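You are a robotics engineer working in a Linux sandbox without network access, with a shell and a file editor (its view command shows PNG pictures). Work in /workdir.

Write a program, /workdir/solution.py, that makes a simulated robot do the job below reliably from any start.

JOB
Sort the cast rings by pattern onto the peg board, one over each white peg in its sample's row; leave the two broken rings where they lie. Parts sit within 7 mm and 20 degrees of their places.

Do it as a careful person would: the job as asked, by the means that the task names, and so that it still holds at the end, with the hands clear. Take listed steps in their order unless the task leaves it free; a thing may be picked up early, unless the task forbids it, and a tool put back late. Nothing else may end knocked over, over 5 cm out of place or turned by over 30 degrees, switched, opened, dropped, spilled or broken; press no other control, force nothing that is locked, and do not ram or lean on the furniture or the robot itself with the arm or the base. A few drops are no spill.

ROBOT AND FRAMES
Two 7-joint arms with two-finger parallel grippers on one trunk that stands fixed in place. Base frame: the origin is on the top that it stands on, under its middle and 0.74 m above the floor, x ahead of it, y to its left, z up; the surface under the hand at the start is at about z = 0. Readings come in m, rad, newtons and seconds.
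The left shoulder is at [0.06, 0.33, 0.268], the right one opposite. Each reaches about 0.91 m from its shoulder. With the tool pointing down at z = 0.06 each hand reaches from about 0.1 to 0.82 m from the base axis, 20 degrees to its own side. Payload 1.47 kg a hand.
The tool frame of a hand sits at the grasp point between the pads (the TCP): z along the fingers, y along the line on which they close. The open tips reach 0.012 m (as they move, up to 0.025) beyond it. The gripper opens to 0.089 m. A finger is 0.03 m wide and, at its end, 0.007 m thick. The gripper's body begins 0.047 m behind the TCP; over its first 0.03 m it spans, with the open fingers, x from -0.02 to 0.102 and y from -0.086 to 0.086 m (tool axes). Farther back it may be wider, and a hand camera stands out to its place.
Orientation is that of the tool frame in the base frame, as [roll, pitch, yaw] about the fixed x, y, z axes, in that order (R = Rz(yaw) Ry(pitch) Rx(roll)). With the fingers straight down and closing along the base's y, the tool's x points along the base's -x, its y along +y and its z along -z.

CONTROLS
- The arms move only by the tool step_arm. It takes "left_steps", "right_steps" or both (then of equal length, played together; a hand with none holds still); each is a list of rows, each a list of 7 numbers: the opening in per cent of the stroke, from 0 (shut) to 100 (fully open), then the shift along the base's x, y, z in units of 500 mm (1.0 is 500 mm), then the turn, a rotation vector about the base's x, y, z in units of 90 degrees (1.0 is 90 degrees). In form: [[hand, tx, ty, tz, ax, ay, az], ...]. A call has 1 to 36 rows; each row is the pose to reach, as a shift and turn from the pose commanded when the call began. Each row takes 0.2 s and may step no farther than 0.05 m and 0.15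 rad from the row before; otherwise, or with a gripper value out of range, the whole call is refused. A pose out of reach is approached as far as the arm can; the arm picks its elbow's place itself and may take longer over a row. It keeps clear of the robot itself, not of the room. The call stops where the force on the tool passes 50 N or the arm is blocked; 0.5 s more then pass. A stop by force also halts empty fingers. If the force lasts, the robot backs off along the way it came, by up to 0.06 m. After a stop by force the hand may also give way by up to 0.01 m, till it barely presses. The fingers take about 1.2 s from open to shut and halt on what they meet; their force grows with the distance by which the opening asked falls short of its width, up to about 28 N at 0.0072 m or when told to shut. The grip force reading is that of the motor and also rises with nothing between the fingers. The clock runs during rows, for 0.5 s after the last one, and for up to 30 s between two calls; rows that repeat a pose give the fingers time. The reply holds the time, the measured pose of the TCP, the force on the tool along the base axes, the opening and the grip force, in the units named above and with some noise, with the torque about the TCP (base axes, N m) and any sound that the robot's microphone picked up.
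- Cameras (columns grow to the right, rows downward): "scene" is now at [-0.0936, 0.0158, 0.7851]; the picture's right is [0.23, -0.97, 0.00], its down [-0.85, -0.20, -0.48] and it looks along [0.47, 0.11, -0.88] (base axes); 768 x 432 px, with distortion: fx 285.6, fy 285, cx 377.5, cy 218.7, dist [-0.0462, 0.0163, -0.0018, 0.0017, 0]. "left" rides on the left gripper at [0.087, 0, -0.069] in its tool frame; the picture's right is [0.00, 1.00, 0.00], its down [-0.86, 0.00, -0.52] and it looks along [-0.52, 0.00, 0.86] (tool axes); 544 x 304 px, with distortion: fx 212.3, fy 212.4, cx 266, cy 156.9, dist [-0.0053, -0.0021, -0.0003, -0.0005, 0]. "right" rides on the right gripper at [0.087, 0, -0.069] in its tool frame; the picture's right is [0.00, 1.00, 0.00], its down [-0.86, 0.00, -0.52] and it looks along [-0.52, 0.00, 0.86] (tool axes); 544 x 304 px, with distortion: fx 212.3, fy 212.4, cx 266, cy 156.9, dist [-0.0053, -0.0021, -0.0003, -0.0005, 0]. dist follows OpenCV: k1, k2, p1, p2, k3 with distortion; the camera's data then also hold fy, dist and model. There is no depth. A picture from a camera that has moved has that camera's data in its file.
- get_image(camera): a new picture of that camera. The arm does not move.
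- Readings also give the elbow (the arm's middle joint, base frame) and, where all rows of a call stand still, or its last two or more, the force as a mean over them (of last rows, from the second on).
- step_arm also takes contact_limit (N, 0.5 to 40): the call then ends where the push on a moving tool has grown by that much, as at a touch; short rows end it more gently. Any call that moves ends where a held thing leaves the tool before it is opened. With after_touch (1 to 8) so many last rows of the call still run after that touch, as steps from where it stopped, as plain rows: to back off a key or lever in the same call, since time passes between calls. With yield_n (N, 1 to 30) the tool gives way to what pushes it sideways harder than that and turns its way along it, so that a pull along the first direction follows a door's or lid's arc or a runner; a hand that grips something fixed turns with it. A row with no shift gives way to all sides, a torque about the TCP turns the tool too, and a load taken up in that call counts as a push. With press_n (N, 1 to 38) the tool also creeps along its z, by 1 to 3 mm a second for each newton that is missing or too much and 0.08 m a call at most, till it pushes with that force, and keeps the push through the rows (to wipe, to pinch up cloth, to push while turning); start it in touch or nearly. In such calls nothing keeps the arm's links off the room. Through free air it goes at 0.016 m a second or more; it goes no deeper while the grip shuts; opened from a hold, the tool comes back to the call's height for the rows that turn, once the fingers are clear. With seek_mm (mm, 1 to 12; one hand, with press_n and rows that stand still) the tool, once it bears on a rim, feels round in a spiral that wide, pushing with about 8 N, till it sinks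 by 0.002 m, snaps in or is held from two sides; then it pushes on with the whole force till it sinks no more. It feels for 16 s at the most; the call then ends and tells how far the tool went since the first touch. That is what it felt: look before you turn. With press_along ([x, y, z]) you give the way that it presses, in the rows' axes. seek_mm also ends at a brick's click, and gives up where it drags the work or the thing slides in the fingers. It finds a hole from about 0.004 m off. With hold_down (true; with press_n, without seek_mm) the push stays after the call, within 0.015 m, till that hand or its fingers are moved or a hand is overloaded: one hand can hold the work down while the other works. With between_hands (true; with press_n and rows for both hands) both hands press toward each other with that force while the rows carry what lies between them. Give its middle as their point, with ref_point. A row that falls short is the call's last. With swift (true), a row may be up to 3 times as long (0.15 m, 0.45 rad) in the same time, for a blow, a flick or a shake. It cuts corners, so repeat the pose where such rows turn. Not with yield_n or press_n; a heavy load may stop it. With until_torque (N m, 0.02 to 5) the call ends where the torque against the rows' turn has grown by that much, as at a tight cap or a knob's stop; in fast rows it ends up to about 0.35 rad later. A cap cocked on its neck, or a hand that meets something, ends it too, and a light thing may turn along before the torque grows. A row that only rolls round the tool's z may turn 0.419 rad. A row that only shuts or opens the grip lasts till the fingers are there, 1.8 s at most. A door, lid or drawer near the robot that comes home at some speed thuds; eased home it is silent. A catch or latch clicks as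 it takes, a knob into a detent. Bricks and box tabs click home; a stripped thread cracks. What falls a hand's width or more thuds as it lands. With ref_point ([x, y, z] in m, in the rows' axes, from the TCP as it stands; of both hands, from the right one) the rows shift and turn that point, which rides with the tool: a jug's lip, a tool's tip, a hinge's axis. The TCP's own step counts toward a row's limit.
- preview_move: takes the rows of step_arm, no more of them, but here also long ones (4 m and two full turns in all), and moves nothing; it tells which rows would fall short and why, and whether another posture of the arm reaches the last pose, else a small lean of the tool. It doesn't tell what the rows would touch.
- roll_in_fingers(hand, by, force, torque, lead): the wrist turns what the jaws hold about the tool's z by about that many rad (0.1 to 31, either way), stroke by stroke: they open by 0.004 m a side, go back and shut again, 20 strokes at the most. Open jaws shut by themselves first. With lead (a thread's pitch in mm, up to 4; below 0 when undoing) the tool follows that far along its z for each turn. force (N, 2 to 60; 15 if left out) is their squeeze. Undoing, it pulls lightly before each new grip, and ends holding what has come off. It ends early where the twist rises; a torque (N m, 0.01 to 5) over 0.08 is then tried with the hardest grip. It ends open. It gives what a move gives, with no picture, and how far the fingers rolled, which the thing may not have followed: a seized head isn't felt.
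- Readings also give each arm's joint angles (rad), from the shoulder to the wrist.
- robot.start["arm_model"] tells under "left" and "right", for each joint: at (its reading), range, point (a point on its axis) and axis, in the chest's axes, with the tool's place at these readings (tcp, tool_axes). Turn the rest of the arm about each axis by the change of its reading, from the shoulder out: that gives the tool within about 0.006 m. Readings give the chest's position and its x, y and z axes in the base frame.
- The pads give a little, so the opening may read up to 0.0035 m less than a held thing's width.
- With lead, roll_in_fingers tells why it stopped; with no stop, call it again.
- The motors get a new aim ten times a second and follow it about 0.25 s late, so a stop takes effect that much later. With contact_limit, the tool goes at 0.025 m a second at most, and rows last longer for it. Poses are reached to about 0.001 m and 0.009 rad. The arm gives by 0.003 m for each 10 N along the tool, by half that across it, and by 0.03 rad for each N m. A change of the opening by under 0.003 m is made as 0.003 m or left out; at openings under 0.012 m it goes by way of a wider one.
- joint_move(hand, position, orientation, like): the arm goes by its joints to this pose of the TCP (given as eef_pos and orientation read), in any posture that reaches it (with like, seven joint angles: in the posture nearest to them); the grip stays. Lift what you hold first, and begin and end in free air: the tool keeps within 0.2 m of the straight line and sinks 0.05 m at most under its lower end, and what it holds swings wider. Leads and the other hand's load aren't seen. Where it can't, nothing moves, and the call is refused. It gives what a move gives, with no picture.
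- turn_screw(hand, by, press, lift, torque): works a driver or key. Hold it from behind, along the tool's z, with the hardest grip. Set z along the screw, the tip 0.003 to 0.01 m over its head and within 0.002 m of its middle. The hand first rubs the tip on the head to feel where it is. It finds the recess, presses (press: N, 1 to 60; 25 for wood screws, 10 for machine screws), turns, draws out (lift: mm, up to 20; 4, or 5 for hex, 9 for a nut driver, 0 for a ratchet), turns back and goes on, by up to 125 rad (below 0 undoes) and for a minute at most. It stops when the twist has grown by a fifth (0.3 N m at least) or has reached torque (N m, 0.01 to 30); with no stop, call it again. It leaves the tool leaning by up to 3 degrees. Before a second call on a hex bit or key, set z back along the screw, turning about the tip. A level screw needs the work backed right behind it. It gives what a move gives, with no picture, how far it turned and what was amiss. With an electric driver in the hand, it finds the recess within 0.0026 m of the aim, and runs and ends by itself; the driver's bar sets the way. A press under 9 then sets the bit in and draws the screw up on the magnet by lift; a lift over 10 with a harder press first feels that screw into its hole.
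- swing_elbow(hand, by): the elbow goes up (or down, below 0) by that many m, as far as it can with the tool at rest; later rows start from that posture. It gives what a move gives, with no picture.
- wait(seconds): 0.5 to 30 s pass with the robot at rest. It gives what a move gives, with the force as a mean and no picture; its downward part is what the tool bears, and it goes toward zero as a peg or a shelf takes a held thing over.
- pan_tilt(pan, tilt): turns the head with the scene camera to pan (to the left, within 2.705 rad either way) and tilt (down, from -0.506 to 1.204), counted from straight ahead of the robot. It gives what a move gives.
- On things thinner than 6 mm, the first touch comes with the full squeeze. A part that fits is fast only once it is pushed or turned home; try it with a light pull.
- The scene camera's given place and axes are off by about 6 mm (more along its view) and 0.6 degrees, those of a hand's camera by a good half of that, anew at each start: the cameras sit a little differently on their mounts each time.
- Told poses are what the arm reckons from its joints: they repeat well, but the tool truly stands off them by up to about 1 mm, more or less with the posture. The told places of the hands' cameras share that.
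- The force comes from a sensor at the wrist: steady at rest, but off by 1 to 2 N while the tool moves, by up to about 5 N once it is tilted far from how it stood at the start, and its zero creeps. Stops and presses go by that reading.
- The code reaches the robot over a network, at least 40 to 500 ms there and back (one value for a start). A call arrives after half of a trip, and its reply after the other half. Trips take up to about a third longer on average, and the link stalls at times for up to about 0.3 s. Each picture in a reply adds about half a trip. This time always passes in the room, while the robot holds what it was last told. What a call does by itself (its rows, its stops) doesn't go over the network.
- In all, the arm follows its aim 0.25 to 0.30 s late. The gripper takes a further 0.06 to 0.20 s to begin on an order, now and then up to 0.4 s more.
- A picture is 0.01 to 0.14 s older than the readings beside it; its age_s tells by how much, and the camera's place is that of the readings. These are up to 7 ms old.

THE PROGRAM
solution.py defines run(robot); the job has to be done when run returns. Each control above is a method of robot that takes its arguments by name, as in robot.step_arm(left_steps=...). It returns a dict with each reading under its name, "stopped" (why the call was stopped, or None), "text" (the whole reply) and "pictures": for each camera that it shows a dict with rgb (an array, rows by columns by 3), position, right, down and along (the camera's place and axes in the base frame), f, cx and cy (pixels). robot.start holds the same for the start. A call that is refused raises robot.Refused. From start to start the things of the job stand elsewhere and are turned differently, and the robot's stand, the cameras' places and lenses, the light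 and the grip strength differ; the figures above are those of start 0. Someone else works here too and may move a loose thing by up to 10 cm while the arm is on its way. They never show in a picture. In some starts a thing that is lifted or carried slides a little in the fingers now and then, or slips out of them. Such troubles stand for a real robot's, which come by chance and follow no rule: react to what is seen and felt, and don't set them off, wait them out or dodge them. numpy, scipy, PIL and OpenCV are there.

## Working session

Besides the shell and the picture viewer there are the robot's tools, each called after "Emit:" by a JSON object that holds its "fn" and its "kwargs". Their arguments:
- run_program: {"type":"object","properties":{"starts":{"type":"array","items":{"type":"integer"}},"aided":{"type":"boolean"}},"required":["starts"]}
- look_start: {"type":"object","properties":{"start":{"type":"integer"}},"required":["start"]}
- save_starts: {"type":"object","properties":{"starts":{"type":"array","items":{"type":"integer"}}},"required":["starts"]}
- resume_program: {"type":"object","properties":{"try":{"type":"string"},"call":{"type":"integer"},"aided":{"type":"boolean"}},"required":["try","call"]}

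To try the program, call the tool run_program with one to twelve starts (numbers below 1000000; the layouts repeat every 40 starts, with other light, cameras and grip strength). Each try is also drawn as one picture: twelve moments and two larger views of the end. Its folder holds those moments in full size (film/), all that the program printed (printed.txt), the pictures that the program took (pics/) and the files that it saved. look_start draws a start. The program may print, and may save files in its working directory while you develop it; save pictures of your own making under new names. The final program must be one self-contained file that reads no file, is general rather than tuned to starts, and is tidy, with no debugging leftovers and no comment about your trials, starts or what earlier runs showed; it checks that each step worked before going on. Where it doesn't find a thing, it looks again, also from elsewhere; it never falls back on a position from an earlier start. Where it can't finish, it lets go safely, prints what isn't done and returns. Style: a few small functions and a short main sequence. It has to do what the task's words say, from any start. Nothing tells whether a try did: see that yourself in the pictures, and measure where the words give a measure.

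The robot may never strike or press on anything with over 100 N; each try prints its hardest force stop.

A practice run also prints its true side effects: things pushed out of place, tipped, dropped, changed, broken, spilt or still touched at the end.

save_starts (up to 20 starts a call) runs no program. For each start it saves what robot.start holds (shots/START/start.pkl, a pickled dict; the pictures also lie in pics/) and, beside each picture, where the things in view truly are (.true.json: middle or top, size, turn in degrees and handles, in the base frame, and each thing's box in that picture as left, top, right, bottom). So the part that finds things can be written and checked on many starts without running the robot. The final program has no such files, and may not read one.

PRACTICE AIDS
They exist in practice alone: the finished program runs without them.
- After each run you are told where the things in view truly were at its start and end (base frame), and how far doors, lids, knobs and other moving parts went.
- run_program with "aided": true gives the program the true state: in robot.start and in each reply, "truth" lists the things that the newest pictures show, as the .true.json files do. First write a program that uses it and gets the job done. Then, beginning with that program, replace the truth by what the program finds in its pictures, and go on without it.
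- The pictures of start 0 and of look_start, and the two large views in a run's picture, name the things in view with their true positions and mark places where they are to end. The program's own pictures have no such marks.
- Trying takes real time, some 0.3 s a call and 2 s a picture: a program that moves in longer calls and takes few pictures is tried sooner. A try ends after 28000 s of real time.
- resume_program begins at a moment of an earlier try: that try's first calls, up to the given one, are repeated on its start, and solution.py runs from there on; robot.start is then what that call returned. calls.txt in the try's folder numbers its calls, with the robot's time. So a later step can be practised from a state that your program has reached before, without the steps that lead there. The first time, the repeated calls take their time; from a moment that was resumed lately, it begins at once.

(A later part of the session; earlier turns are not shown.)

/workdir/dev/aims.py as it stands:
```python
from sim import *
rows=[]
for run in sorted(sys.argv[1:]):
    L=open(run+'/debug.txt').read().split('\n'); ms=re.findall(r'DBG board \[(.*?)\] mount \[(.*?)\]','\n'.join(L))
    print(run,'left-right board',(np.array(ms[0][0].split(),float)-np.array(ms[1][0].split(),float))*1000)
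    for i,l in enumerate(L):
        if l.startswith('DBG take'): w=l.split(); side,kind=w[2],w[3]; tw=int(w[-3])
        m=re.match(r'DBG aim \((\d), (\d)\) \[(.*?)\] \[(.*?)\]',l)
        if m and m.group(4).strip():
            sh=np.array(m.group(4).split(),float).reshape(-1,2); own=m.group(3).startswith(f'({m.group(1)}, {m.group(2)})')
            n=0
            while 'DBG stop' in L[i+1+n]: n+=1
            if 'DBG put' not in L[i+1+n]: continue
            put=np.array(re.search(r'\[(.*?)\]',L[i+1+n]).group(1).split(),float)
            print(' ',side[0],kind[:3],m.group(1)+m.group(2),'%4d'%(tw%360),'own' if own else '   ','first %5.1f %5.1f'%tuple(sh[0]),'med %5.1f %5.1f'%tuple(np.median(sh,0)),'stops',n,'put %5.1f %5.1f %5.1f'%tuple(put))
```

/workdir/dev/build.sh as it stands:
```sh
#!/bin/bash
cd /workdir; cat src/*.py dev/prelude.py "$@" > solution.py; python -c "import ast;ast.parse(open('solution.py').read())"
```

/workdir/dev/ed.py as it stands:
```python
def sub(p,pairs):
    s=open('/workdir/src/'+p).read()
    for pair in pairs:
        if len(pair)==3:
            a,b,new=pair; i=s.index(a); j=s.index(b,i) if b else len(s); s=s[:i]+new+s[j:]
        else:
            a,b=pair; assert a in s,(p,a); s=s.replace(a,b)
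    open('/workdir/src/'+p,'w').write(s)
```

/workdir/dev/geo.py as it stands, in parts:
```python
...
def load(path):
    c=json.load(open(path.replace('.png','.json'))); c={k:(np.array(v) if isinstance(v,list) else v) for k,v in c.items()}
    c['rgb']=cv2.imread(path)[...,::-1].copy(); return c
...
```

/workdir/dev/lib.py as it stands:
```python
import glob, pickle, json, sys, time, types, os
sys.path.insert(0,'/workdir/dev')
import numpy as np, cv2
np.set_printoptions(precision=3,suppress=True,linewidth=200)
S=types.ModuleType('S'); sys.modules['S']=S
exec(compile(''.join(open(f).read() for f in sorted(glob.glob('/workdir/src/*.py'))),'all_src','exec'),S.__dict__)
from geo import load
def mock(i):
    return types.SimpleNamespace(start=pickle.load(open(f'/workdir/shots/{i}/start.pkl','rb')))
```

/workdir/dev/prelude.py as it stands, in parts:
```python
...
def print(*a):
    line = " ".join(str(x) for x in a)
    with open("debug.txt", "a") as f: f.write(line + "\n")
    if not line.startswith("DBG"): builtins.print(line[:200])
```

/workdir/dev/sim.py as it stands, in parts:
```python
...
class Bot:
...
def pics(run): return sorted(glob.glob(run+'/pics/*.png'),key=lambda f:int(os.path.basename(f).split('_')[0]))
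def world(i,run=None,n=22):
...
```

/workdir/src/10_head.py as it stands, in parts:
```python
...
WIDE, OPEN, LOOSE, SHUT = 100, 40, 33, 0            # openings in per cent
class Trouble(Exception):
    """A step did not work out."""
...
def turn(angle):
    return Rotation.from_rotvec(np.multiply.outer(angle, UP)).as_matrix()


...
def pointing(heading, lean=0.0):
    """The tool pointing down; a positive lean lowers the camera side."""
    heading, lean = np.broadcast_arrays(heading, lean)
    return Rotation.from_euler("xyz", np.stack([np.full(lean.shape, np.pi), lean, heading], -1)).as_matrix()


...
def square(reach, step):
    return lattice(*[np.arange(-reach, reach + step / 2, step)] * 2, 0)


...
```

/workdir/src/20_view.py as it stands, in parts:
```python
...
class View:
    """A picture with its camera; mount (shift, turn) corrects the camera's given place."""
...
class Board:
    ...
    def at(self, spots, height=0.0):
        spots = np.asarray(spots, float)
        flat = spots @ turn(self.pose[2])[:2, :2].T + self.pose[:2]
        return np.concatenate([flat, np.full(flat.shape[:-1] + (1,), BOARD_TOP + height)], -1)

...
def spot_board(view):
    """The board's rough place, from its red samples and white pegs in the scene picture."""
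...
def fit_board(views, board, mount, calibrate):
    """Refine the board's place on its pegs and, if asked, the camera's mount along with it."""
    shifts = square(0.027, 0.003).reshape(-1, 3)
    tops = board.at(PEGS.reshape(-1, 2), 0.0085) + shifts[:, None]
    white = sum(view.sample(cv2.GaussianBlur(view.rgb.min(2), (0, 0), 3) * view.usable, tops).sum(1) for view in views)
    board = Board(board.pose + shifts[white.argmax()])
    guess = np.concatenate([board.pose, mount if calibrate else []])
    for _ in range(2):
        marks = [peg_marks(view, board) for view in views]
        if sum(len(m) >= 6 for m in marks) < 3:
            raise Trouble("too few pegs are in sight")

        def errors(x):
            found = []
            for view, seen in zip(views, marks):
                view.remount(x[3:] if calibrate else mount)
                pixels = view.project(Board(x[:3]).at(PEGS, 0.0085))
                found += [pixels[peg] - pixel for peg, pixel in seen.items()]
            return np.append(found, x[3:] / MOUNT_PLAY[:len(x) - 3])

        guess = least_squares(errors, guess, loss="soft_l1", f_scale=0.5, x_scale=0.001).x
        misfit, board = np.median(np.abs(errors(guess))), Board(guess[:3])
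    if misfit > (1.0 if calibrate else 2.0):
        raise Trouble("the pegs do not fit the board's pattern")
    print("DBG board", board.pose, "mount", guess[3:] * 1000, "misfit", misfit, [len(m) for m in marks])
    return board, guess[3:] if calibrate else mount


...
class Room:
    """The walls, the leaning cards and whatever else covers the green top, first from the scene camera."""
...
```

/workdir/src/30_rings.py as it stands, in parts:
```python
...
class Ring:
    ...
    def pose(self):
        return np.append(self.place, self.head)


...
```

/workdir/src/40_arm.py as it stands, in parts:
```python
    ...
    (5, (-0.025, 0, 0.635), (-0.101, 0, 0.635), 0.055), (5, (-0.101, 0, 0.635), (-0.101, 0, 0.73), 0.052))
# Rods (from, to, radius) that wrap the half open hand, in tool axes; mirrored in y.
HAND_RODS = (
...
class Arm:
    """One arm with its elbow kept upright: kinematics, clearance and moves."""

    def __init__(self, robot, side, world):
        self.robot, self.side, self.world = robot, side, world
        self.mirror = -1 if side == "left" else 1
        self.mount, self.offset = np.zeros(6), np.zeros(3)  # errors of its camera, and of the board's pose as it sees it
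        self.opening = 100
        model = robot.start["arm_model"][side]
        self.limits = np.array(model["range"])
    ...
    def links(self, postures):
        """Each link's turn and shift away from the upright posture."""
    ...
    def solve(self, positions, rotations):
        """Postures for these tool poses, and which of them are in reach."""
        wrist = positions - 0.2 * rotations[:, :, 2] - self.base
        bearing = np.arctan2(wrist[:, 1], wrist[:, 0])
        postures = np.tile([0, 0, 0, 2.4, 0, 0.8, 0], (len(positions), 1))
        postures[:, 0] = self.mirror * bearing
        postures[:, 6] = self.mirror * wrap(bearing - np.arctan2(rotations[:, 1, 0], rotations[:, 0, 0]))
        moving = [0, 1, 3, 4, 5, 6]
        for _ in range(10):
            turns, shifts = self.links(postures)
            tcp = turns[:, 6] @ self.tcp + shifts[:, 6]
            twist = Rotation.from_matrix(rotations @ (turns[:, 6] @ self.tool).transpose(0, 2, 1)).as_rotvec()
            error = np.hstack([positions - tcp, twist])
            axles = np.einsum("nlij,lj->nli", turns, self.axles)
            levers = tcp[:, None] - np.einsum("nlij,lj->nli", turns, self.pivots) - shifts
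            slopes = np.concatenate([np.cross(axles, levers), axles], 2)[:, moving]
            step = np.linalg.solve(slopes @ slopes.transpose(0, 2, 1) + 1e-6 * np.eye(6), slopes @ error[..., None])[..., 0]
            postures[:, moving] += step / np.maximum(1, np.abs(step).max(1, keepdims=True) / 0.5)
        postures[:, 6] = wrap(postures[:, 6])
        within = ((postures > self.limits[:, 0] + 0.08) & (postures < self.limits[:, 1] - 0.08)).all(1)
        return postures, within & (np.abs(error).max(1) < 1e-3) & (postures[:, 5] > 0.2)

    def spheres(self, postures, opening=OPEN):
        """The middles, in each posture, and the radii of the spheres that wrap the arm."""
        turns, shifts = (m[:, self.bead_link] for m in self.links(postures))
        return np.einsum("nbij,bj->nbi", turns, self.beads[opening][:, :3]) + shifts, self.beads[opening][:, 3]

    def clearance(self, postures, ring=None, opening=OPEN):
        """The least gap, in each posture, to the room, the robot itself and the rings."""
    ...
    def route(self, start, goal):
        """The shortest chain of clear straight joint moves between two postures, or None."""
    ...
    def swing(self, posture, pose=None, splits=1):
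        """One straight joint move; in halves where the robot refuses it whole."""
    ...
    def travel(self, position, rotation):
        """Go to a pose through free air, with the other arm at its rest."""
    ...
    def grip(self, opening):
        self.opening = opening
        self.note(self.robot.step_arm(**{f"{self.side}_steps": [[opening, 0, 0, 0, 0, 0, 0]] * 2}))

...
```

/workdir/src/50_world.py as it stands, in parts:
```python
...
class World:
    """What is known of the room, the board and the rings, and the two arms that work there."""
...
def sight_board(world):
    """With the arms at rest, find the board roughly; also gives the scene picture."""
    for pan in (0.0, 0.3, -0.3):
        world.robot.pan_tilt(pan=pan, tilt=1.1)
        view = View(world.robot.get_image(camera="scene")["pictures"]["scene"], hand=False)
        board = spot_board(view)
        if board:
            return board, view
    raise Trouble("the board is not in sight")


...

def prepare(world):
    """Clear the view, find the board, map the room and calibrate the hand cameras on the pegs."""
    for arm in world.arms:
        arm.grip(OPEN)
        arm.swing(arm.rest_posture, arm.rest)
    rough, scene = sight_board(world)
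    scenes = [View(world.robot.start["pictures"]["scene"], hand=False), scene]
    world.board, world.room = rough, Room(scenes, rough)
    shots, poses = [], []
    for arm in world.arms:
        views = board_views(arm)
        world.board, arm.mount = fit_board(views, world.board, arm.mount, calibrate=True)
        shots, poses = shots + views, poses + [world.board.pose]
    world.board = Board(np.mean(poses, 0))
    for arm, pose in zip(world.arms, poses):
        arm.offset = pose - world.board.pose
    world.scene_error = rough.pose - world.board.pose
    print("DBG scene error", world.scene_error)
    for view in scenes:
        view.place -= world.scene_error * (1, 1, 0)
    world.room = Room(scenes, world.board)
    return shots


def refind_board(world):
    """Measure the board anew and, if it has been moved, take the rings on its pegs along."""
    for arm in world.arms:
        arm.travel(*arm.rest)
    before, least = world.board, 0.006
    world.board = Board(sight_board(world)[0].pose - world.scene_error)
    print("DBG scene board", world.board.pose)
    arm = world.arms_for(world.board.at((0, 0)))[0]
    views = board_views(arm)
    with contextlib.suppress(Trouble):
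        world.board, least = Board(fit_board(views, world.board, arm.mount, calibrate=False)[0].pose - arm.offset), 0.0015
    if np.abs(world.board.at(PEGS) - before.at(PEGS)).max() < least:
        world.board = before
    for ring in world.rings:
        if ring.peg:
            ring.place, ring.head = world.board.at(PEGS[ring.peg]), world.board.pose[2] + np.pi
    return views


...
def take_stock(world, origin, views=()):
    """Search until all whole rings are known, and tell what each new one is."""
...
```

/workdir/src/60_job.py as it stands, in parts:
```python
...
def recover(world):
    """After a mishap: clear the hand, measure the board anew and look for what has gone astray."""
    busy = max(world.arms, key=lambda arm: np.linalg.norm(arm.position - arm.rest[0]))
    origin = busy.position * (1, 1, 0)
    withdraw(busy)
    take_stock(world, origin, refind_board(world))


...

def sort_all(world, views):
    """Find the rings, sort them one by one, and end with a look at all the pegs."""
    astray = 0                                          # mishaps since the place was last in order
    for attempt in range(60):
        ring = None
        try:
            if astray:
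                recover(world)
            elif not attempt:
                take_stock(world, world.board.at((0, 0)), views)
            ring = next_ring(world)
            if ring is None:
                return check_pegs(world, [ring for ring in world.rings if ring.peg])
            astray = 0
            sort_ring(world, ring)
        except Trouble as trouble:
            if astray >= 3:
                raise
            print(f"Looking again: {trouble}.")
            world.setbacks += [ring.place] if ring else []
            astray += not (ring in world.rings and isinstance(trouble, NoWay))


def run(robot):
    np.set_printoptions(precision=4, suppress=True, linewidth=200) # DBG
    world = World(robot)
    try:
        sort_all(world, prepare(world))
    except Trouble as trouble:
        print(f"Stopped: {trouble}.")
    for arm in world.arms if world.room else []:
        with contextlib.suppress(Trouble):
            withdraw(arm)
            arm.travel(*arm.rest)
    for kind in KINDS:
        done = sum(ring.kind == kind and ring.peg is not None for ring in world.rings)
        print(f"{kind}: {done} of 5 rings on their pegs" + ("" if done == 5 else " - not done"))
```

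```bash
cd /workdir && cat > dev/b.py <<'E'
from sim import *
import itertools
for st in (8,11):
  run=f'runs/024_start{st}'; b=Bot(st); w=S.World(b); b.w=w
  sc=[S.View(load(f),hand=False) for f in pics(run) if 'scene' in f][:2]
  w.board=S.spot_board(sc[1]); w.room=S.Room(sc,w.board); print(w.board.pose)
  for a in w.arms: a.swing(a.rest_posture,a.rest)
  for arm in w.arms:
    print(arm.side,'rest clr',arm.clearance(arm.rest_posture[None]))
    for heading, offset in itertools.product((np.pi, arm.mirror * np.pi / 2, 0), (0.06, -0.06)):
        pos,R=w.board.at((-0.02, offset), 0.13), S.pointing(w.board.pose[2] + heading)
        q,g=arm.solve(pos[None],R[None])
        m,r=arm.spheres(q); inner=arm.bead_link<=1
        gaps=w.gaps(m,arm,None)[0]-r; gaps[inner]=9; k=gaps.argmin()
        print(round(heading,1),offset,g,arm.clearance(q),arm.bead_link[k],k,m[0,k],r[k],round(gaps[k],3), round(float(w.room.gaps(m[:,k])[0]-r[k]),3),arm.route(arm.rest_posture,q[0]) is not None)
E
python dev/b.py | grep -v DBG
```

```text
[ 0.342 -0.109  0.   ]
left rest clr [0.006]
3.1 0.06 [ True] [0.081] 6 43 [ 0.311 -0.027  0.123] 0.005 0.081 0.172 False
3.1 -0.06 [ True] [0.026] 6 125 [ 0.322 -0.229  0.204] 0.023 0.026 0.195 False
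-1.6 0.06 [ True] [0.081] 6 43 [ 0.3   -0.06   0.123] 0.005 0.081 0.182 False
-1.6 -0.06 [ True] [-0.014] 6 85 [ 0.322 -0.261  0.221] 0.028 -0.014 0.202 True
0 0.06 [ True] [0.081] 6 43 [ 0.333 -0.071  0.123] 0.005 0.081 0.152 False
0 -0.06 [ True] [0.026] 6 72 [ 0.322 -0.229  0.204] 0.023 0.026 0.195 False
right rest clr [0.107]
3.1 0.06 [ True] [0.081] 6 43 [ 0.311 -0.027  0.123] 0.005 0.081 0.172 True
3.1 -0.06 [ True] [0.081] 6 43 [ 0.311 -0.147  0.123] 0.005 0.081 0.172 True
1.6 0.06 [ True] [0.081] 6 43 [ 0.344 -0.038  0.123] 0.005 0.081 0.143 True
1.6 -0.06 [ True] [0.081] 6 43 [ 0.344 -0.158  0.123] 0.005 0.081 0.143 True
0 0.06 [ True] [0.081] 6 43 [ 0.333 -0.071  0.123] 0.005 0.081 0.152 True
0 -0.06 [ True] [0.081] 6 43 [ 0.333 -0.191  0.123] 0.005 0.081 0.157 True
[ 0.322 -0.097  0.   ]
left rest clr [0.006]
3.1 0.06 [ True] [0.075] 2 13 [0.061 0.328 0.468] 0.07 0.075 0.075 False
3.1 -0.06 [ True] [0.041] 6 125 [ 0.302 -0.217  0.204] 0.023 0.041 0.185 False
-1.6 0.06 [ True] [0.075] 2 13 [0.061 0.328 0.468] 0.07 0.075 0.075 False
-1.6 -0.06 [ True] [0.001] 6 85 [ 0.302 -0.249  0.221] 0.028 0.001 0.193 True
0 0.06 [ True] [0.075] 2 13 [0.061 0.328 0.468] 0.07 0.075 0.075 False
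0 -0.06 [ True] [0.041] 6 72 [ 0.302 -0.217  0.204] 0.023 0.041 0.185 False
right rest clr [0.092]
3.1 0.06 [ True] [0.081] 6 43 [ 0.291 -0.015  0.123] 0.005 0.081 0.163 True
3.1 -0.06 [ True] [0.081] 6 43 [ 0.291 -0.135  0.123] 0.005 0.081 0.163 True
1.6 0.06 [ True] [0.081] 6 43 [ 0.324 -0.026  0.123] 0.005 0.081 0.134 True
1.6 -0.06 [ True] [0.081] 6 43 [ 0.324 -0.146  0.123] 0.005 0.081 0.134 True
0 0.06 [ True] [0.081] 6 43 [ 0.313 -0.059  0.123] 0.005 0.081 0.143 True
0 -0.06 [ True] [0.081] 6 43 [ 0.313 -0.179  0.123] 0.005 0.081 0.143 True
```

View /workdir/runs/024_start8/pics/008_scene.png

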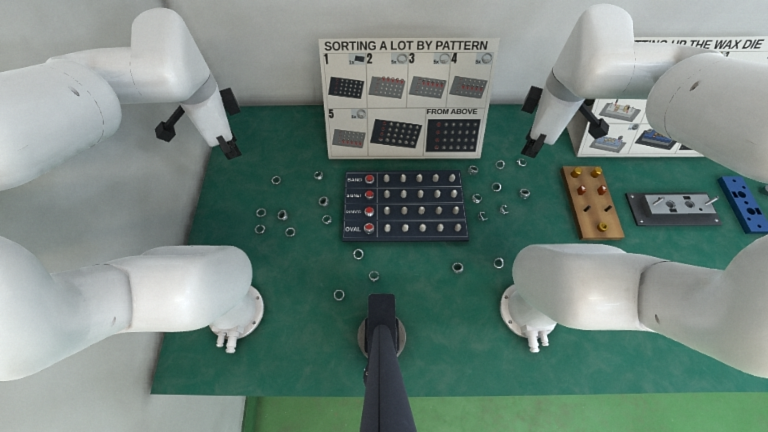

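```bash
cd /workdir && cat > dev/b.py <<'E'
from sim import *
b=Bot(8); w=S.World(b); b.w=w; arm=w.arms[0]
print(arm.rest_posture)
for z in (0.2,0.13,0.08):
  for r in (0.2,0.26,0.32,0.38,0.44):
    row=[]
    for a in (-0.3,0,0.25,0.5,0.75,1.0,1.3,1.6):
        p=arm.base+S.turn(-a)@(r,0,z); q,g=arm.solve(p[None],S.pointing(-a)[None]); m,rad=arm.spheres(q)
        k=arm.bead_link<=4
        row.append((m[0,k,1]+rad[k]).max() if g[0] else np.nan)
    print(z,r,np.array(row))
E
python dev/b.py; grep -h "walls" runs/02[1-4]_start*/debug.txt runs/019_start*/debug.txt| awk '{print $4}' | sort | uniq -c; grep -h "scene error" runs/02[1-4]_start*/debug.txt
```

```text
[ 0.    -0.489  0.     2.585  0.     1.045  2.   ]
0.2 0.2 [0.469 0.466 0.52  0.568 0.605 0.63  0.641 0.633]
0.2 0.26 [0.487 0.466 0.504 0.535 0.559 0.573 0.576 0.566]
0.2 0.32 [0.504 0.466 0.487 0.503 0.512 0.516 0.51  0.498]
0.2 0.38 [0.522 0.466 0.471 0.472 0.469 0.461 0.451 0.453]
0.2 0.44 [0.54  0.466 0.456 0.443 0.428 0.411 0.413 0.413]
0.13 0.2 [0.469 0.466 0.517 0.561 0.595 0.618 0.627 0.619]
0.13 0.26 [0.487 0.466 0.496 0.521 0.538 0.547 0.547 0.535]
0.13 0.32 [0.504 0.466 0.478 0.485 0.488 0.485 0.476 0.471]
0.13 0.38 [0.522 0.466 0.462 0.455 0.445 0.432 0.429 0.43 ]
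0.13 0.44 [0.54  0.466 0.449 0.428 0.407 0.394 0.393 0.392]
0.08 0.2 [nan nan nan nan nan nan nan nan]
0.08 0.26 [0.487 0.466 0.485 0.499 0.508 0.51  0.504 0.491]
0.08 0.32 [0.505 0.466 0.468 0.465 0.46  0.45  0.443 0.444]
0.08 0.38 [0.522 0.466 0.453 0.438 0.42  0.405 0.406 0.406]
0.08 0.44 [0.54  0.466 0.441 0.414 0.387 0.385 0.385 0.388]
      4 0.46
      1 0.465
      4 0.47
      5 0.475
      6 0.48
      4 0.515
      9 0.52
     53 0.525
     18 0.53
      1 0.535
DBG scene error [ 0.0194 -0.0022 -0.0006]
DBG scene error [ 0.0144  0.0013 -0.0014]
DBG scene error [0.016  0.011  0.0131]
DBG scene error [ 0.0041  0.0047 -0.0015]
DBG scene error [-0.0098  0.0041 -0.0165]
DBG scene error [0.0127 0.0018 0.0001]
DBG scene error [ 0.0194 -0.0022 -0.0011]
DBG scene error [0.016  0.0111 0.0135]
```

```bash
cd /workdir && python - <<'E'
import sys; sys.path.insert(0,'dev')
from ed import sub
sub('40_arm.py',[("postures = np.tile([0, 0, 0, 2.4, 0, 0.8, 0], (len(positions), 1))","postures = np.tile([0, 0, ELBOW[self.side], 2.4, 0, 0.8, 0], (len(positions), 1))"),
("# Rods (from, to, radius) that wrap the half","ELBOW = {'left': 0.0, 'right': 0.0}\n# Rods (from, to, radius) that wrap the half")])
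E
cat > dev/b.py <<'E'
from sim import *
b=Bot(8); w=S.World(b); b.w=w; arm=w.arms[0]
print(arm.limits.T, arm.axles)
for e in (0,0.4,-0.4):
 S.ELBOW['left']=e; print(e)
 for z in (0.2,0.08,0.025):
  for r in (0.2,0.26,0.32,0.38):
    row=[]
    for a in (-0.3,0,0.25,0.5,0.75,1.0,1.3,1.6):
        p=arm.base+S.turn(-a)@(r,0,z); q,g=arm.solve(p[None],S.pointing(-a)[None]); m,rad=arm.spheres(q)
        k=arm.bead_link<=4
        row.append((m[0,k,1]+rad[k]).max() if g[0] else np.nan)
    print(z,r,np.array(row),q[0])
E
python dev/b.py
```

```text
[[-3.054 -2.025 -3.054 -0.052 -3.054 -1.658 -3.054]
 [ 3.054  2.059  3.054  3.159  3.054  3.107  3.054]] [[ 0.  0. -1.]
 [ 0.  1. -0.]
 [-0.  0. -1.]
 [ 0.  1.  0.]
 [ 0.  0. -1.]
 [ 0.  1.  0.]
 [ 0.  0. -1.]]
0
0.2 0.2 [0.469 0.466 0.52  0.568 0.605 0.63  0.641 0.633] [ 1.6   -1.044  0.     2.877  0.     1.308  0.   ]
0.2 0.26 [0.487 0.466 0.504 0.535 0.559 0.573 0.576 0.566] [ 1.6   -0.743  0.     2.745  0.     1.14   0.   ]
0.2 0.32 [0.504 0.466 0.487 0.503 0.512 0.516 0.51  0.498] [ 1.6   -0.489  0.     2.585  0.     1.046  0.   ]
0.2 0.38 [0.522 0.466 0.471 0.472 0.469 0.461 0.451 0.453] [ 1.6   -0.268  0.     2.403  0.     1.006  0.   ]
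0.08 0.2 [nan nan nan nan nan nan nan nan] [ 1.6   -0.816  0.     3.149  0.     0.809  0.   ]
0.08 0.26 [0.487 0.466 0.485 0.499 0.508 0.51  0.504 0.491] [ 1.6   -0.464  0.     2.96   0.     0.646  0.   ]
0.08 0.32 [0.505 0.466 0.468 0.465 0.46  0.45  0.443 0.444] [ 1.6   -0.223  0.     2.764  0.     0.601 -0.   ]
0.08 0.38 [0.522 0.466 0.453 0.438 0.42  0.405 0.406 0.406] [ 1.6   -0.03   0.     2.56   0.     0.612 -0.   ]
0.025 0.2 [nan nan nan nan nan nan nan nan] [ 1.6   -0.472  0.     3.194  0.     0.42   0.   ]
0.025 0.26 [0.487 0.466 0.466 0.463 0.456 0.446 0.439 0.441] [ 1.6   -0.205  0.     2.99   0.     0.357 -0.   ]
0.025 0.32 [0.505 0.466 0.453 0.437 0.419 0.404 0.404 0.404] [ 1.6   -0.021  0.     2.788  0.     0.375 -0.   ]
0.025 0.38 [0.522 0.466 0.442 0.415 0.388 0.385 0.385 0.388] [ 1.6    0.135  0.     2.58   0.     0.427 -0.   ]
0.4
0.2 0.2 [0.433 0.402 0.385 0.442 0.499 0.55  0.599 0.631] [ 1.106 -1.129  0.4    2.86   0.366  1.39  -0.384]
0.2 0.26 [0.46  0.411 0.408 0.449 0.487 0.52  0.551 0.568] [ 1.148 -0.805  0.4    2.734  0.308  1.189 -0.285]
0.2 0.32 [0.486 0.419 0.424 0.447 0.466 0.482 0.495 0.5  ] [ 1.164 -0.531  0.4    2.579  0.227  1.069 -0.197]
0.2 0.38 [0.512 0.431 0.438 0.442 0.444 0.444 0.444 0.453] [ 1.176 -0.291  0.4    2.401  0.132  1.014 -0.109]
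0.08 0.2 [nan nan nan nan nan nan nan nan] [ 1.339 -0.848  0.4    3.136  0.398  0.853 -0.258]
0.08 0.26 [0.467 0.418 0.435 0.453 0.469 0.48  0.488 0.492] [ 1.27  -0.492  0.4    2.952  0.301  0.67  -0.212]
0.08 0.32 [0.494 0.438 0.441 0.441 0.439 0.435 0.438 0.445] [ 1.225 -0.24   0.4    2.762  0.163  0.608 -0.119]
0.08 0.38 [0.521 0.462 0.45  0.435 0.418 0.404 0.405 0.406] [ 1.202 -0.033  0.4    2.56   0.022  0.612 -0.017]
0.025 0.2 [nan nan nan nan nan nan nan nan] [ 1.385 -0.484  0.4    3.181  0.432  0.448 -0.251]
0.025 0.26 [0.472 0.441 0.441 0.439 0.435 0.429 0.436 0.441] [ 1.272 -0.217  0.4    2.986  0.237  0.366 -0.159]
0.025 0.32 [0.503 0.463 0.45  0.434 0.416 0.403 0.404 0.404] [ 1.205 -0.023  0.4    2.788  0.024  0.375 -0.017]
0.025 0.38 [0.531 0.484 0.46  0.432 0.402 0.385 0.385 0.385] [ 1.18   0.148  0.4    2.578 -0.137  0.431  0.1  ]
-0.4
0.2 0.2 [0.545 0.593 0.634 0.661 0.671 0.665 0.64  0.608] [ 2.094 -1.13  -0.4    2.861 -0.366  1.391  0.384]
0.2 0.26 [0.529 0.559 0.589 0.608 0.614 0.608 0.583 0.554] [ 2.053 -0.806 -0.4    2.734 -0.307  1.189  0.286]
0.2 0.32 [0.521 0.528 0.545 0.553 0.552 0.542 0.519 0.493] [ 2.036 -0.531 -0.4    2.58  -0.227  1.069  0.197]
0.2 0.38 [0.532 0.5   0.503 0.5   0.491 0.477 0.457 0.452] [ 2.024 -0.292 -0.4    2.401 -0.132  1.014  0.109]
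0.08 0.2 [nan nan nan nan nan nan nan nan] [ 1.861 -0.848 -0.4    3.136 -0.398  0.853  0.258]
0.08 0.26 [0.51  0.515 0.533 0.543 0.545 0.537 0.518 0.489] [ 1.93  -0.492 -0.4    2.952 -0.301  0.67   0.212]
0.08 0.32 [0.515 0.493 0.494 0.49  0.48  0.466 0.447 0.444] [ 1.975 -0.24  -0.4    2.762 -0.163  0.608  0.119]
0.08 0.38 [0.524 0.47  0.457 0.441 0.423 0.406 0.406 0.425] [ 1.998 -0.033 -0.4    2.56  -0.022  0.612  0.016]
0.025 0.2 [nan nan nan nan nan nan nan nan] [ 1.815 -0.484 -0.4    3.181 -0.431  0.448  0.251]
0.025 0.26 [0.508 0.49  0.491 0.486 0.476 0.462 0.443 0.44 ] [ 1.928 -0.218 -0.4    2.986 -0.237  0.366  0.159]
0.025 0.32 [0.506 0.469 0.456 0.439 0.421 0.404 0.404 0.424] [ 1.995 -0.023 -0.4    2.788 -0.024  0.375  0.017]
0.025 0.38 [0.513 0.447 0.423 0.398 0.385 0.385 0.398 0.424] [ 2.021  0.147 -0.4    2.578  0.137  0.431 -0.101]
```

```bash
cd /workdir && python - <<'E'
import sys; sys.path.insert(0,'dev')
from ed import sub
sub('40_arm.py',[("[0, 0, ELBOW[self.side], 2.4, 0, 0.8, 0]","[0, 0, 0, 2.4, 0, 0.8, 0]"),
("ELBOW = {'left': 0.0, 'right': 0.0}\n",""),
("""        for _ in range(10):
            turns, shifts = self.links(postures)
""","""        for k in range(11):
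            if k == 5 and self.side == "left":          # a shoulder that leans back tucks its elbow in, off the wall
                postures[:, 2] = np.clip(-postures[:, 1], 0, 0.4)
            turns, shifts = self.links(postures)
"""),
('"""One arm with its elbow kept upright: kinematics, clearance and moves."""','"""One arm with its elbow kept up: kinematics, clearance and moves."""')])
sub('20_view.py',[("""    shifts = square(0.027, 0.003).reshape(-1, 3)
    tops =""","""    if len(views) < 3:
        raise Trouble("the camera does not get over the board")
    shifts = square(0.027, 0.003).reshape(-1, 3)
    tops =""")])
E
cat > dev/b.py <<'E'
from sim import *
import itertools
b=Bot(8); w=S.World(b); b.w=w; arm=w.arms[0]
for z in (0.2,0.13,0.08,0.025):
  for r in (0.2,0.26,0.32,0.38):
    row=[]
    for a in (-0.3,0,0.25,0.5,0.75,1.0,1.3,1.6):
        p=arm.base+S.turn(-a)@(r,0,z); q,g=arm.solve(p[None],S.pointing(-a)[None]); m,rad=arm.spheres(q)
        k=arm.bead_link<=4
        row.append((m[0,k,1]+rad[k]).max() if g[0] else np.nan)
    print(z,r,np.array(row),q[0])
for st in (8,11):
  run=f'runs/024_start{st}'; b=Bot(st); w=S.World(b); b.w=w
  sc=[S.View(load(f),hand=False) for f in pics(run) if 'scene' in f][:2]
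  w.board=S.spot_board(sc[1]); w.room=S.Room(sc,w.board); print(w.board.pose)
  for a in w.arms: a.swing(a.rest_posture,a.rest)
  for arm in w.arms[:1]:
    print(arm.side,'rest clr',arm.clearance(arm.rest_posture[None]))
    for heading, offset in itertools.product((np.pi, arm.mirror * np.pi / 2, 0), (0.06, -0.06)):
        pos,R=w.board.at((-0.02, offset), 0.13), S.pointing(w.board.pose[2] + heading)
        q,g=arm.solve(pos[None],R[None]); rt=arm.route(arm.rest_posture,q[0])
        print(round(heading,1),offset,g,arm.clearance(q),rt and len(rt))
E
python dev/b.py | grep -v DBG
```

```text
0.2 0.2 [0.433 0.402 0.385 0.442 0.499 0.55  0.599 0.631] [ 1.106 -1.129  0.4    2.86   0.366  1.39  -0.384]
0.2 0.26 [0.46  0.411 0.408 0.449 0.487 0.52  0.551 0.568] [ 1.148 -0.805  0.4    2.734  0.308  1.189 -0.285]
0.2 0.32 [0.486 0.419 0.424 0.447 0.466 0.482 0.495 0.5  ] [ 1.164 -0.531  0.4    2.579  0.227  1.069 -0.197]
0.2 0.38 [0.516 0.444 0.45  0.453 0.453 0.45  0.447 0.453] [ 1.317 -0.278  0.268  2.402  0.086  1.009 -0.071]
0.13 0.2 [0.441 0.41  0.421 0.474 0.523 0.564 0.601 0.62 ] [ 1.257 -1.027  0.4    3.041  0.379  1.12  -0.299]
0.13 0.26 [0.465 0.415 0.426 0.457 0.485 0.508 0.527 0.536] [ 1.232 -0.667  0.4    2.881  0.31   0.912 -0.241]
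0.13 0.32 [0.491 0.425 0.439 0.45  0.458 0.464 0.465 0.472] [ 1.245 -0.387  0.364  2.705  0.187  0.809 -0.145]
0.13 0.38 [0.52  0.459 0.456 0.449 0.44  0.429 0.428 0.43 ] [ 1.449 -0.153  0.151  2.512  0.033  0.781 -0.025]
0.08 0.2 [nan nan nan nan nan nan nan nan] [ 1.339 -0.848  0.4    3.136  0.398  0.853 -0.258]
0.08 0.26 [0.467 0.418 0.435 0.453 0.469 0.48  0.488 0.492] [ 1.27  -0.492  0.4    2.952  0.301  0.67  -0.212]
0.08 0.32 [0.499 0.451 0.453 0.452 0.448 0.442 0.44  0.445] [ 1.391 -0.228  0.223  2.763  0.089  0.603 -0.065]
0.08 0.38 [0.522 0.466 0.453 0.438 0.42  0.405 0.406 0.406] [ 1.57  -0.03   0.03   2.56   0.002  0.612 -0.001]
0.025 0.2 [nan nan nan nan nan nan nan nan] [ 1.385 -0.484  0.4    3.181  0.432  0.448 -0.251]
0.025 0.26 [0.48  0.454 0.454 0.451 0.446 0.438 0.437 0.441] [ 1.431 -0.208  0.205  2.989  0.121  0.359 -0.081]
0.025 0.32 [0.504 0.466 0.453 0.437 0.419 0.403 0.404 0.404] [ 1.579 -0.021  0.021  2.788  0.001  0.375 -0.001]
0.025 0.38 [0.522 0.466 0.442 0.415 0.388 0.385 0.385 0.388] [ 1.6    0.135  0.     2.58   0.     0.427 -0.   ]
[ 0.342 -0.109  0.   ]
left rest clr [0.031]
3.1 0.06 [ True] [0.081] 1
3.1 -0.06 [ True] [0.026] 1
-1.6 0.06 [ True] [0.081] 1
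-1.6 -0.06 [ True] [-0.014] 1
0 0.06 [ True] [0.081] 1
0 -0.06 [ True] [0.026] 1
[ 0.322 -0.097  0.   ]
left rest clr [0.031]
3.1 0.06 [ True] [0.075] 1
3.1 -0.06 [ True] [0.041] 1
-1.6 0.06 [ True] [0.075] 1
-1.6 -0.06 [ True] [0.001] 1
0 0.06 [ True] [0.075] 1
0 -0.06 [ True] [0.041] 1
```

```bash
cd /workdir && python - <<'E'
import sys; sys.path.insert(0,'dev')
from ed import sub
sub('50_world.py',[('''def prepare(world):
    """Clear the view, find the board, map the room and calibrate the hand cameras on the pegs."""
    for arm in world.arms:
        arm.grip(OPEN)
        arm.swing(arm.rest_posture, arm.rest)
    rough''','''def prepare(world):
    """Find the board, map the room and calibrate the hand cameras on the pegs; gives their pictures."""
    rough'''),
('''    """With the arms at rest, find the board roughly; also gives the scene picture."""
''','''    """Bring the arms to rest, out of the view, and find the board roughly; also gives the scene picture."""
    for arm in world.arms:
        if world.room:
            arm.travel(*arm.rest)
        else:
            arm.grip(OPEN)
            arm.swing(arm.rest_posture, arm.rest)
'''),
('''    for arm in world.arms:
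        arm.travel(*arm.rest)
    before, least''','''    before, least''')])
sub('60_job.py',[('def sort_all(world, views):','def sort_all(world):'),
('''    for attempt in range(60):
        ring = None
        try:
            if astray:
                recover(world)
            elif not attempt:
                take_stock(world, world.board.at((0, 0)), views)
''','''    for _ in range(60):
        ring = None
        try:
            if world.scene_error is None:
                views = prepare(world)
                take_stock(world, world.board.at((0, 0)), views)
            elif astray:
                recover(world)
'''),("sort_all(world, prepare(world))\n    except Trouble as","sort_all(world)\n    except (Trouble, robot.Refused) as")])
E
dev/build.sh; time python dev/a.py 021_start54 024_start44 024_start49 024_start10 | grep -v DBG; python dev/aims.py runs/024_start44 runs/024_start49 runs/024_start10 runs/024_start12 | tail -30
```

```text
== 021_start54 22
0 reloc band [0.176 0.392 0.   ] left 403 0.55 40 [0.3  0.36 0.  ] [True] 1.6
0 reloc band [0.477 0.229 0.   ] left 47 0.4 40 [0.48 0.27 0.  ] [True] 2.4
0 reloc signet [ 0.169 -0.333  0.   ] right 358 0.55 40 [ 0.3 -0.3  0. ] [True] 2.0
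0 reloc ribbed [ 0.103 -0.254  0.   ] left 201 0.55 100 [ 0.3 -0.3  0. ] [False, False, True, True] 4.0
0 reloc oval [ 0.138 -0.178  0.   ] right 180 0.4 40 [ 0.3  -0.21  0.  ] [True] 2.1
0 reloc oval [0.195 0.308 0.   ] left 10 0.55 40 [0.3 0.3 0. ] [True] 2.0
== 024_start44 22
0 reloc band [0.078 0.207 0.   ] left -228 0.55 40 [0.12 0.06 0.  ] [True] 1.5
0 reloc signet [ 0.154 -0.311  0.   ] right 413 0.55 100 [ 0.36 -0.3   0.  ] [False, False, True, True] 2.7
0 reloc ribbed [ 0.101 -0.195  0.   ] right 24 -0.55 40 [ 0.12 -0.09  0.  ] [True] 1.4
0 reloc oval [ 0.154 -0.217  0.   ] right 538 0.4 40 [ 0.12 -0.09  0.  ] [True] 1.1
0 reloc band [0.142 0.397 0.   ] left 105 0.55 40 [0.3  0.36 0.  ] [False, True, True, True] 1.0
0 reloc oval [0.131 0.185 0.   ] left -162 -0.4 40 [0.27 0.21 0.  ] [True] 1.3
== 024_start49 22
0 reloc band [0.21  0.253 0.   ] left 179 0.4 40 [0.3  0.24 0.  ] [True] 2.2
0 reloc band [0.044 0.219 0.   ] left -225 0.55 40 [0.3  0.24 0.  ] [True] 1.9
0 reloc band [0.456 0.248 0.   ] left 234 0.4 40 [0.42 0.27 0.  ] [True] 3.2
0 reloc signet [0.12  0.195 0.   ] left 359 -0.55 40 [0.12 0.06 0.  ] [True] 1.6
0 reloc signet [ 0.128 -0.217  0.   ] right 182 -0.55 40 [ 0.12 -0.09  0.  ] [True] 2.1
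0 reloc ribbed [ 0.17 -0.37  0.  ] right -172 0.55 40 [ 0.33 -0.36  0.  ] [True] 1.8
0 reloc oval [0.181 0.33  0.   ] left 31 0.55 40 [0.3  0.33 0.  ] [True] 1.5
== 024_start10 22
0 reloc band [0.221 0.284 0.   ] left 404 0.4 40 [0.3 0.3 0. ] [True] 2.0
0 reloc band [0.125 0.186 0.   ] left -47 0.4 40 [0.18 0.12 0.  ] [True] 2.0
0 reloc ribbed [ 0.168 -0.354  0.   ] right 186 0.55 40 [ 0.3  -0.36  0.  ] [True] 1.7
0 reloc oval [0.183 0.228 0.   ] left 5 0.4 40 [0.27 0.21 0.  ] [True] 1.7
  r rib 22  180 own first  -0.5   0.4 med  -0.5   0.4 stops 0 put   0.1  -0.6   0.2
  l rib 21  345 own first  -0.2   0.2 med  -0.2   0.2 stops 0 put  -0.1  -0.0  -0.1
  l ova 30  180 own first  -1.0  -0.8 med  -1.0  -0.8 stops 0 put   0.4  -0.2   0.0
  r ova 34  180 own first  -0.8   0.0 med  -0.2   0.2 stops 0 put   0.3   0.3   0.5
  r ova 33    0 own first   0.8   0.5 med   1.0   0.5 stops 0 put   0.2   0.2   0.0
  l ova 31  180 own first  -1.0  -0.7 med  -1.9  -0.7 stops 0 put   0.4  -0.0   0.4
  r sig 12  180 own first  -0.3  -0.1 med  -0.9  -0.1 stops 1 put   0.0   0.1  -0.1
  l ova 32  180 own first  -1.0  -1.0 med  -1.0  -0.8 stops 0 put   0.2  -0.1  -0.3
  r ban 04  180 own first  -0.7   0.0 med  -1.4   1.2 stops 0 put  -0.3  -0.3   0.1
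runs/024_start49 left-right board [-0.1 -0.7 -4. ]
  r ban 00  180 own first  -1.1   0.1 med  -1.4  -0.6 stops 1 put   0.1   0.7  -0.1
  l ban 01  180 own first  -1.0  -0.7 med  -1.6  -0.7 stops 0 put   0.3  -0.4   0.2
  l ban 02  180 own first  -1.0  -1.0 med  -1.4  -1.0 stops 0 put  -0.2   0.0   0.2
  l ban 03   45 own first  -0.1  -0.2 med  -0.1   0.0 stops 1 put   0.4  -0.5  -0.3
  l ban 04    0 own first  -0.0  -0.2 med  -0.0  -0.2 stops 0 put   0.2  -0.2  -0.1
  l sig 10    0 own first   0.0  -0.2 med   0.0  -0.1 stops 1 put   0.4  -0.1  -0.2
  r sig 14  180 own first  -1.3   0.2 med  -1.3   0.2 stops 0 put   0.0   0.0   0.3
  r sig 13    0 own first   0.7   1.1 med   0.6   1.1 stops 0 put  -0.2  -0.1   0.0
  r sig 12  180 own first  -1.7  -0.1 med  -1.7  -0.1 stops 0 put   0.7   0.3   0.0
  l rib 20  180 own first  -1.0  -0.6 med  -1.6  -0.6 stops 0 put   0.2  -0.1   0.4
  r rib 24  180 own first  -0.9   0.0 med  -0.9   0.0 stops 0 put  -0.1   0.0  -0.1
  r rib 23  180 own first  -1.2   0.1 med  -1.2   0.1 stops 0 put   0.2   0.0   0.3
  r rib 21    0 own first   0.3   1.1 med   0.3   1.0 stops 1 put   0.4   0.0   0.2
  r rib 22  195 own first  -0.7   0.2 med  -0.8   0.2 stops 1 put   0.2   0.2   0.1
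  l ova 30  180     first  -1.5  -1.5 med  -1.5  -1.5 stops 0 put   0.3  -0.2   0.1
  r ova 34  180     first  -0.3   0.5 med  -0.4   0.5 stops 1 put   0.3  -0.1  -0.1
  r ova 33    0 own first   0.4   0.6 med   0.4   0.4 stops 1 put   0.1  -0.5   0.3
  r ova 32  180     first  -0.5   0.8 med  -0.7   0.1 stops 1 put   0.1  -0.3  -0.1
  l ova 31  180     first  -2.6   2.7 med  -2.6  -0.5 stops 1 put   0.1  -0.4   0.3
  r sig 11  180 own first  -1.9  -0.1 med  -2.2  -0.1 stops 0 put  -0.3  -0.3   0.1
real	2m1.879s
user	2m1.880s
sys	0m7.868s
```

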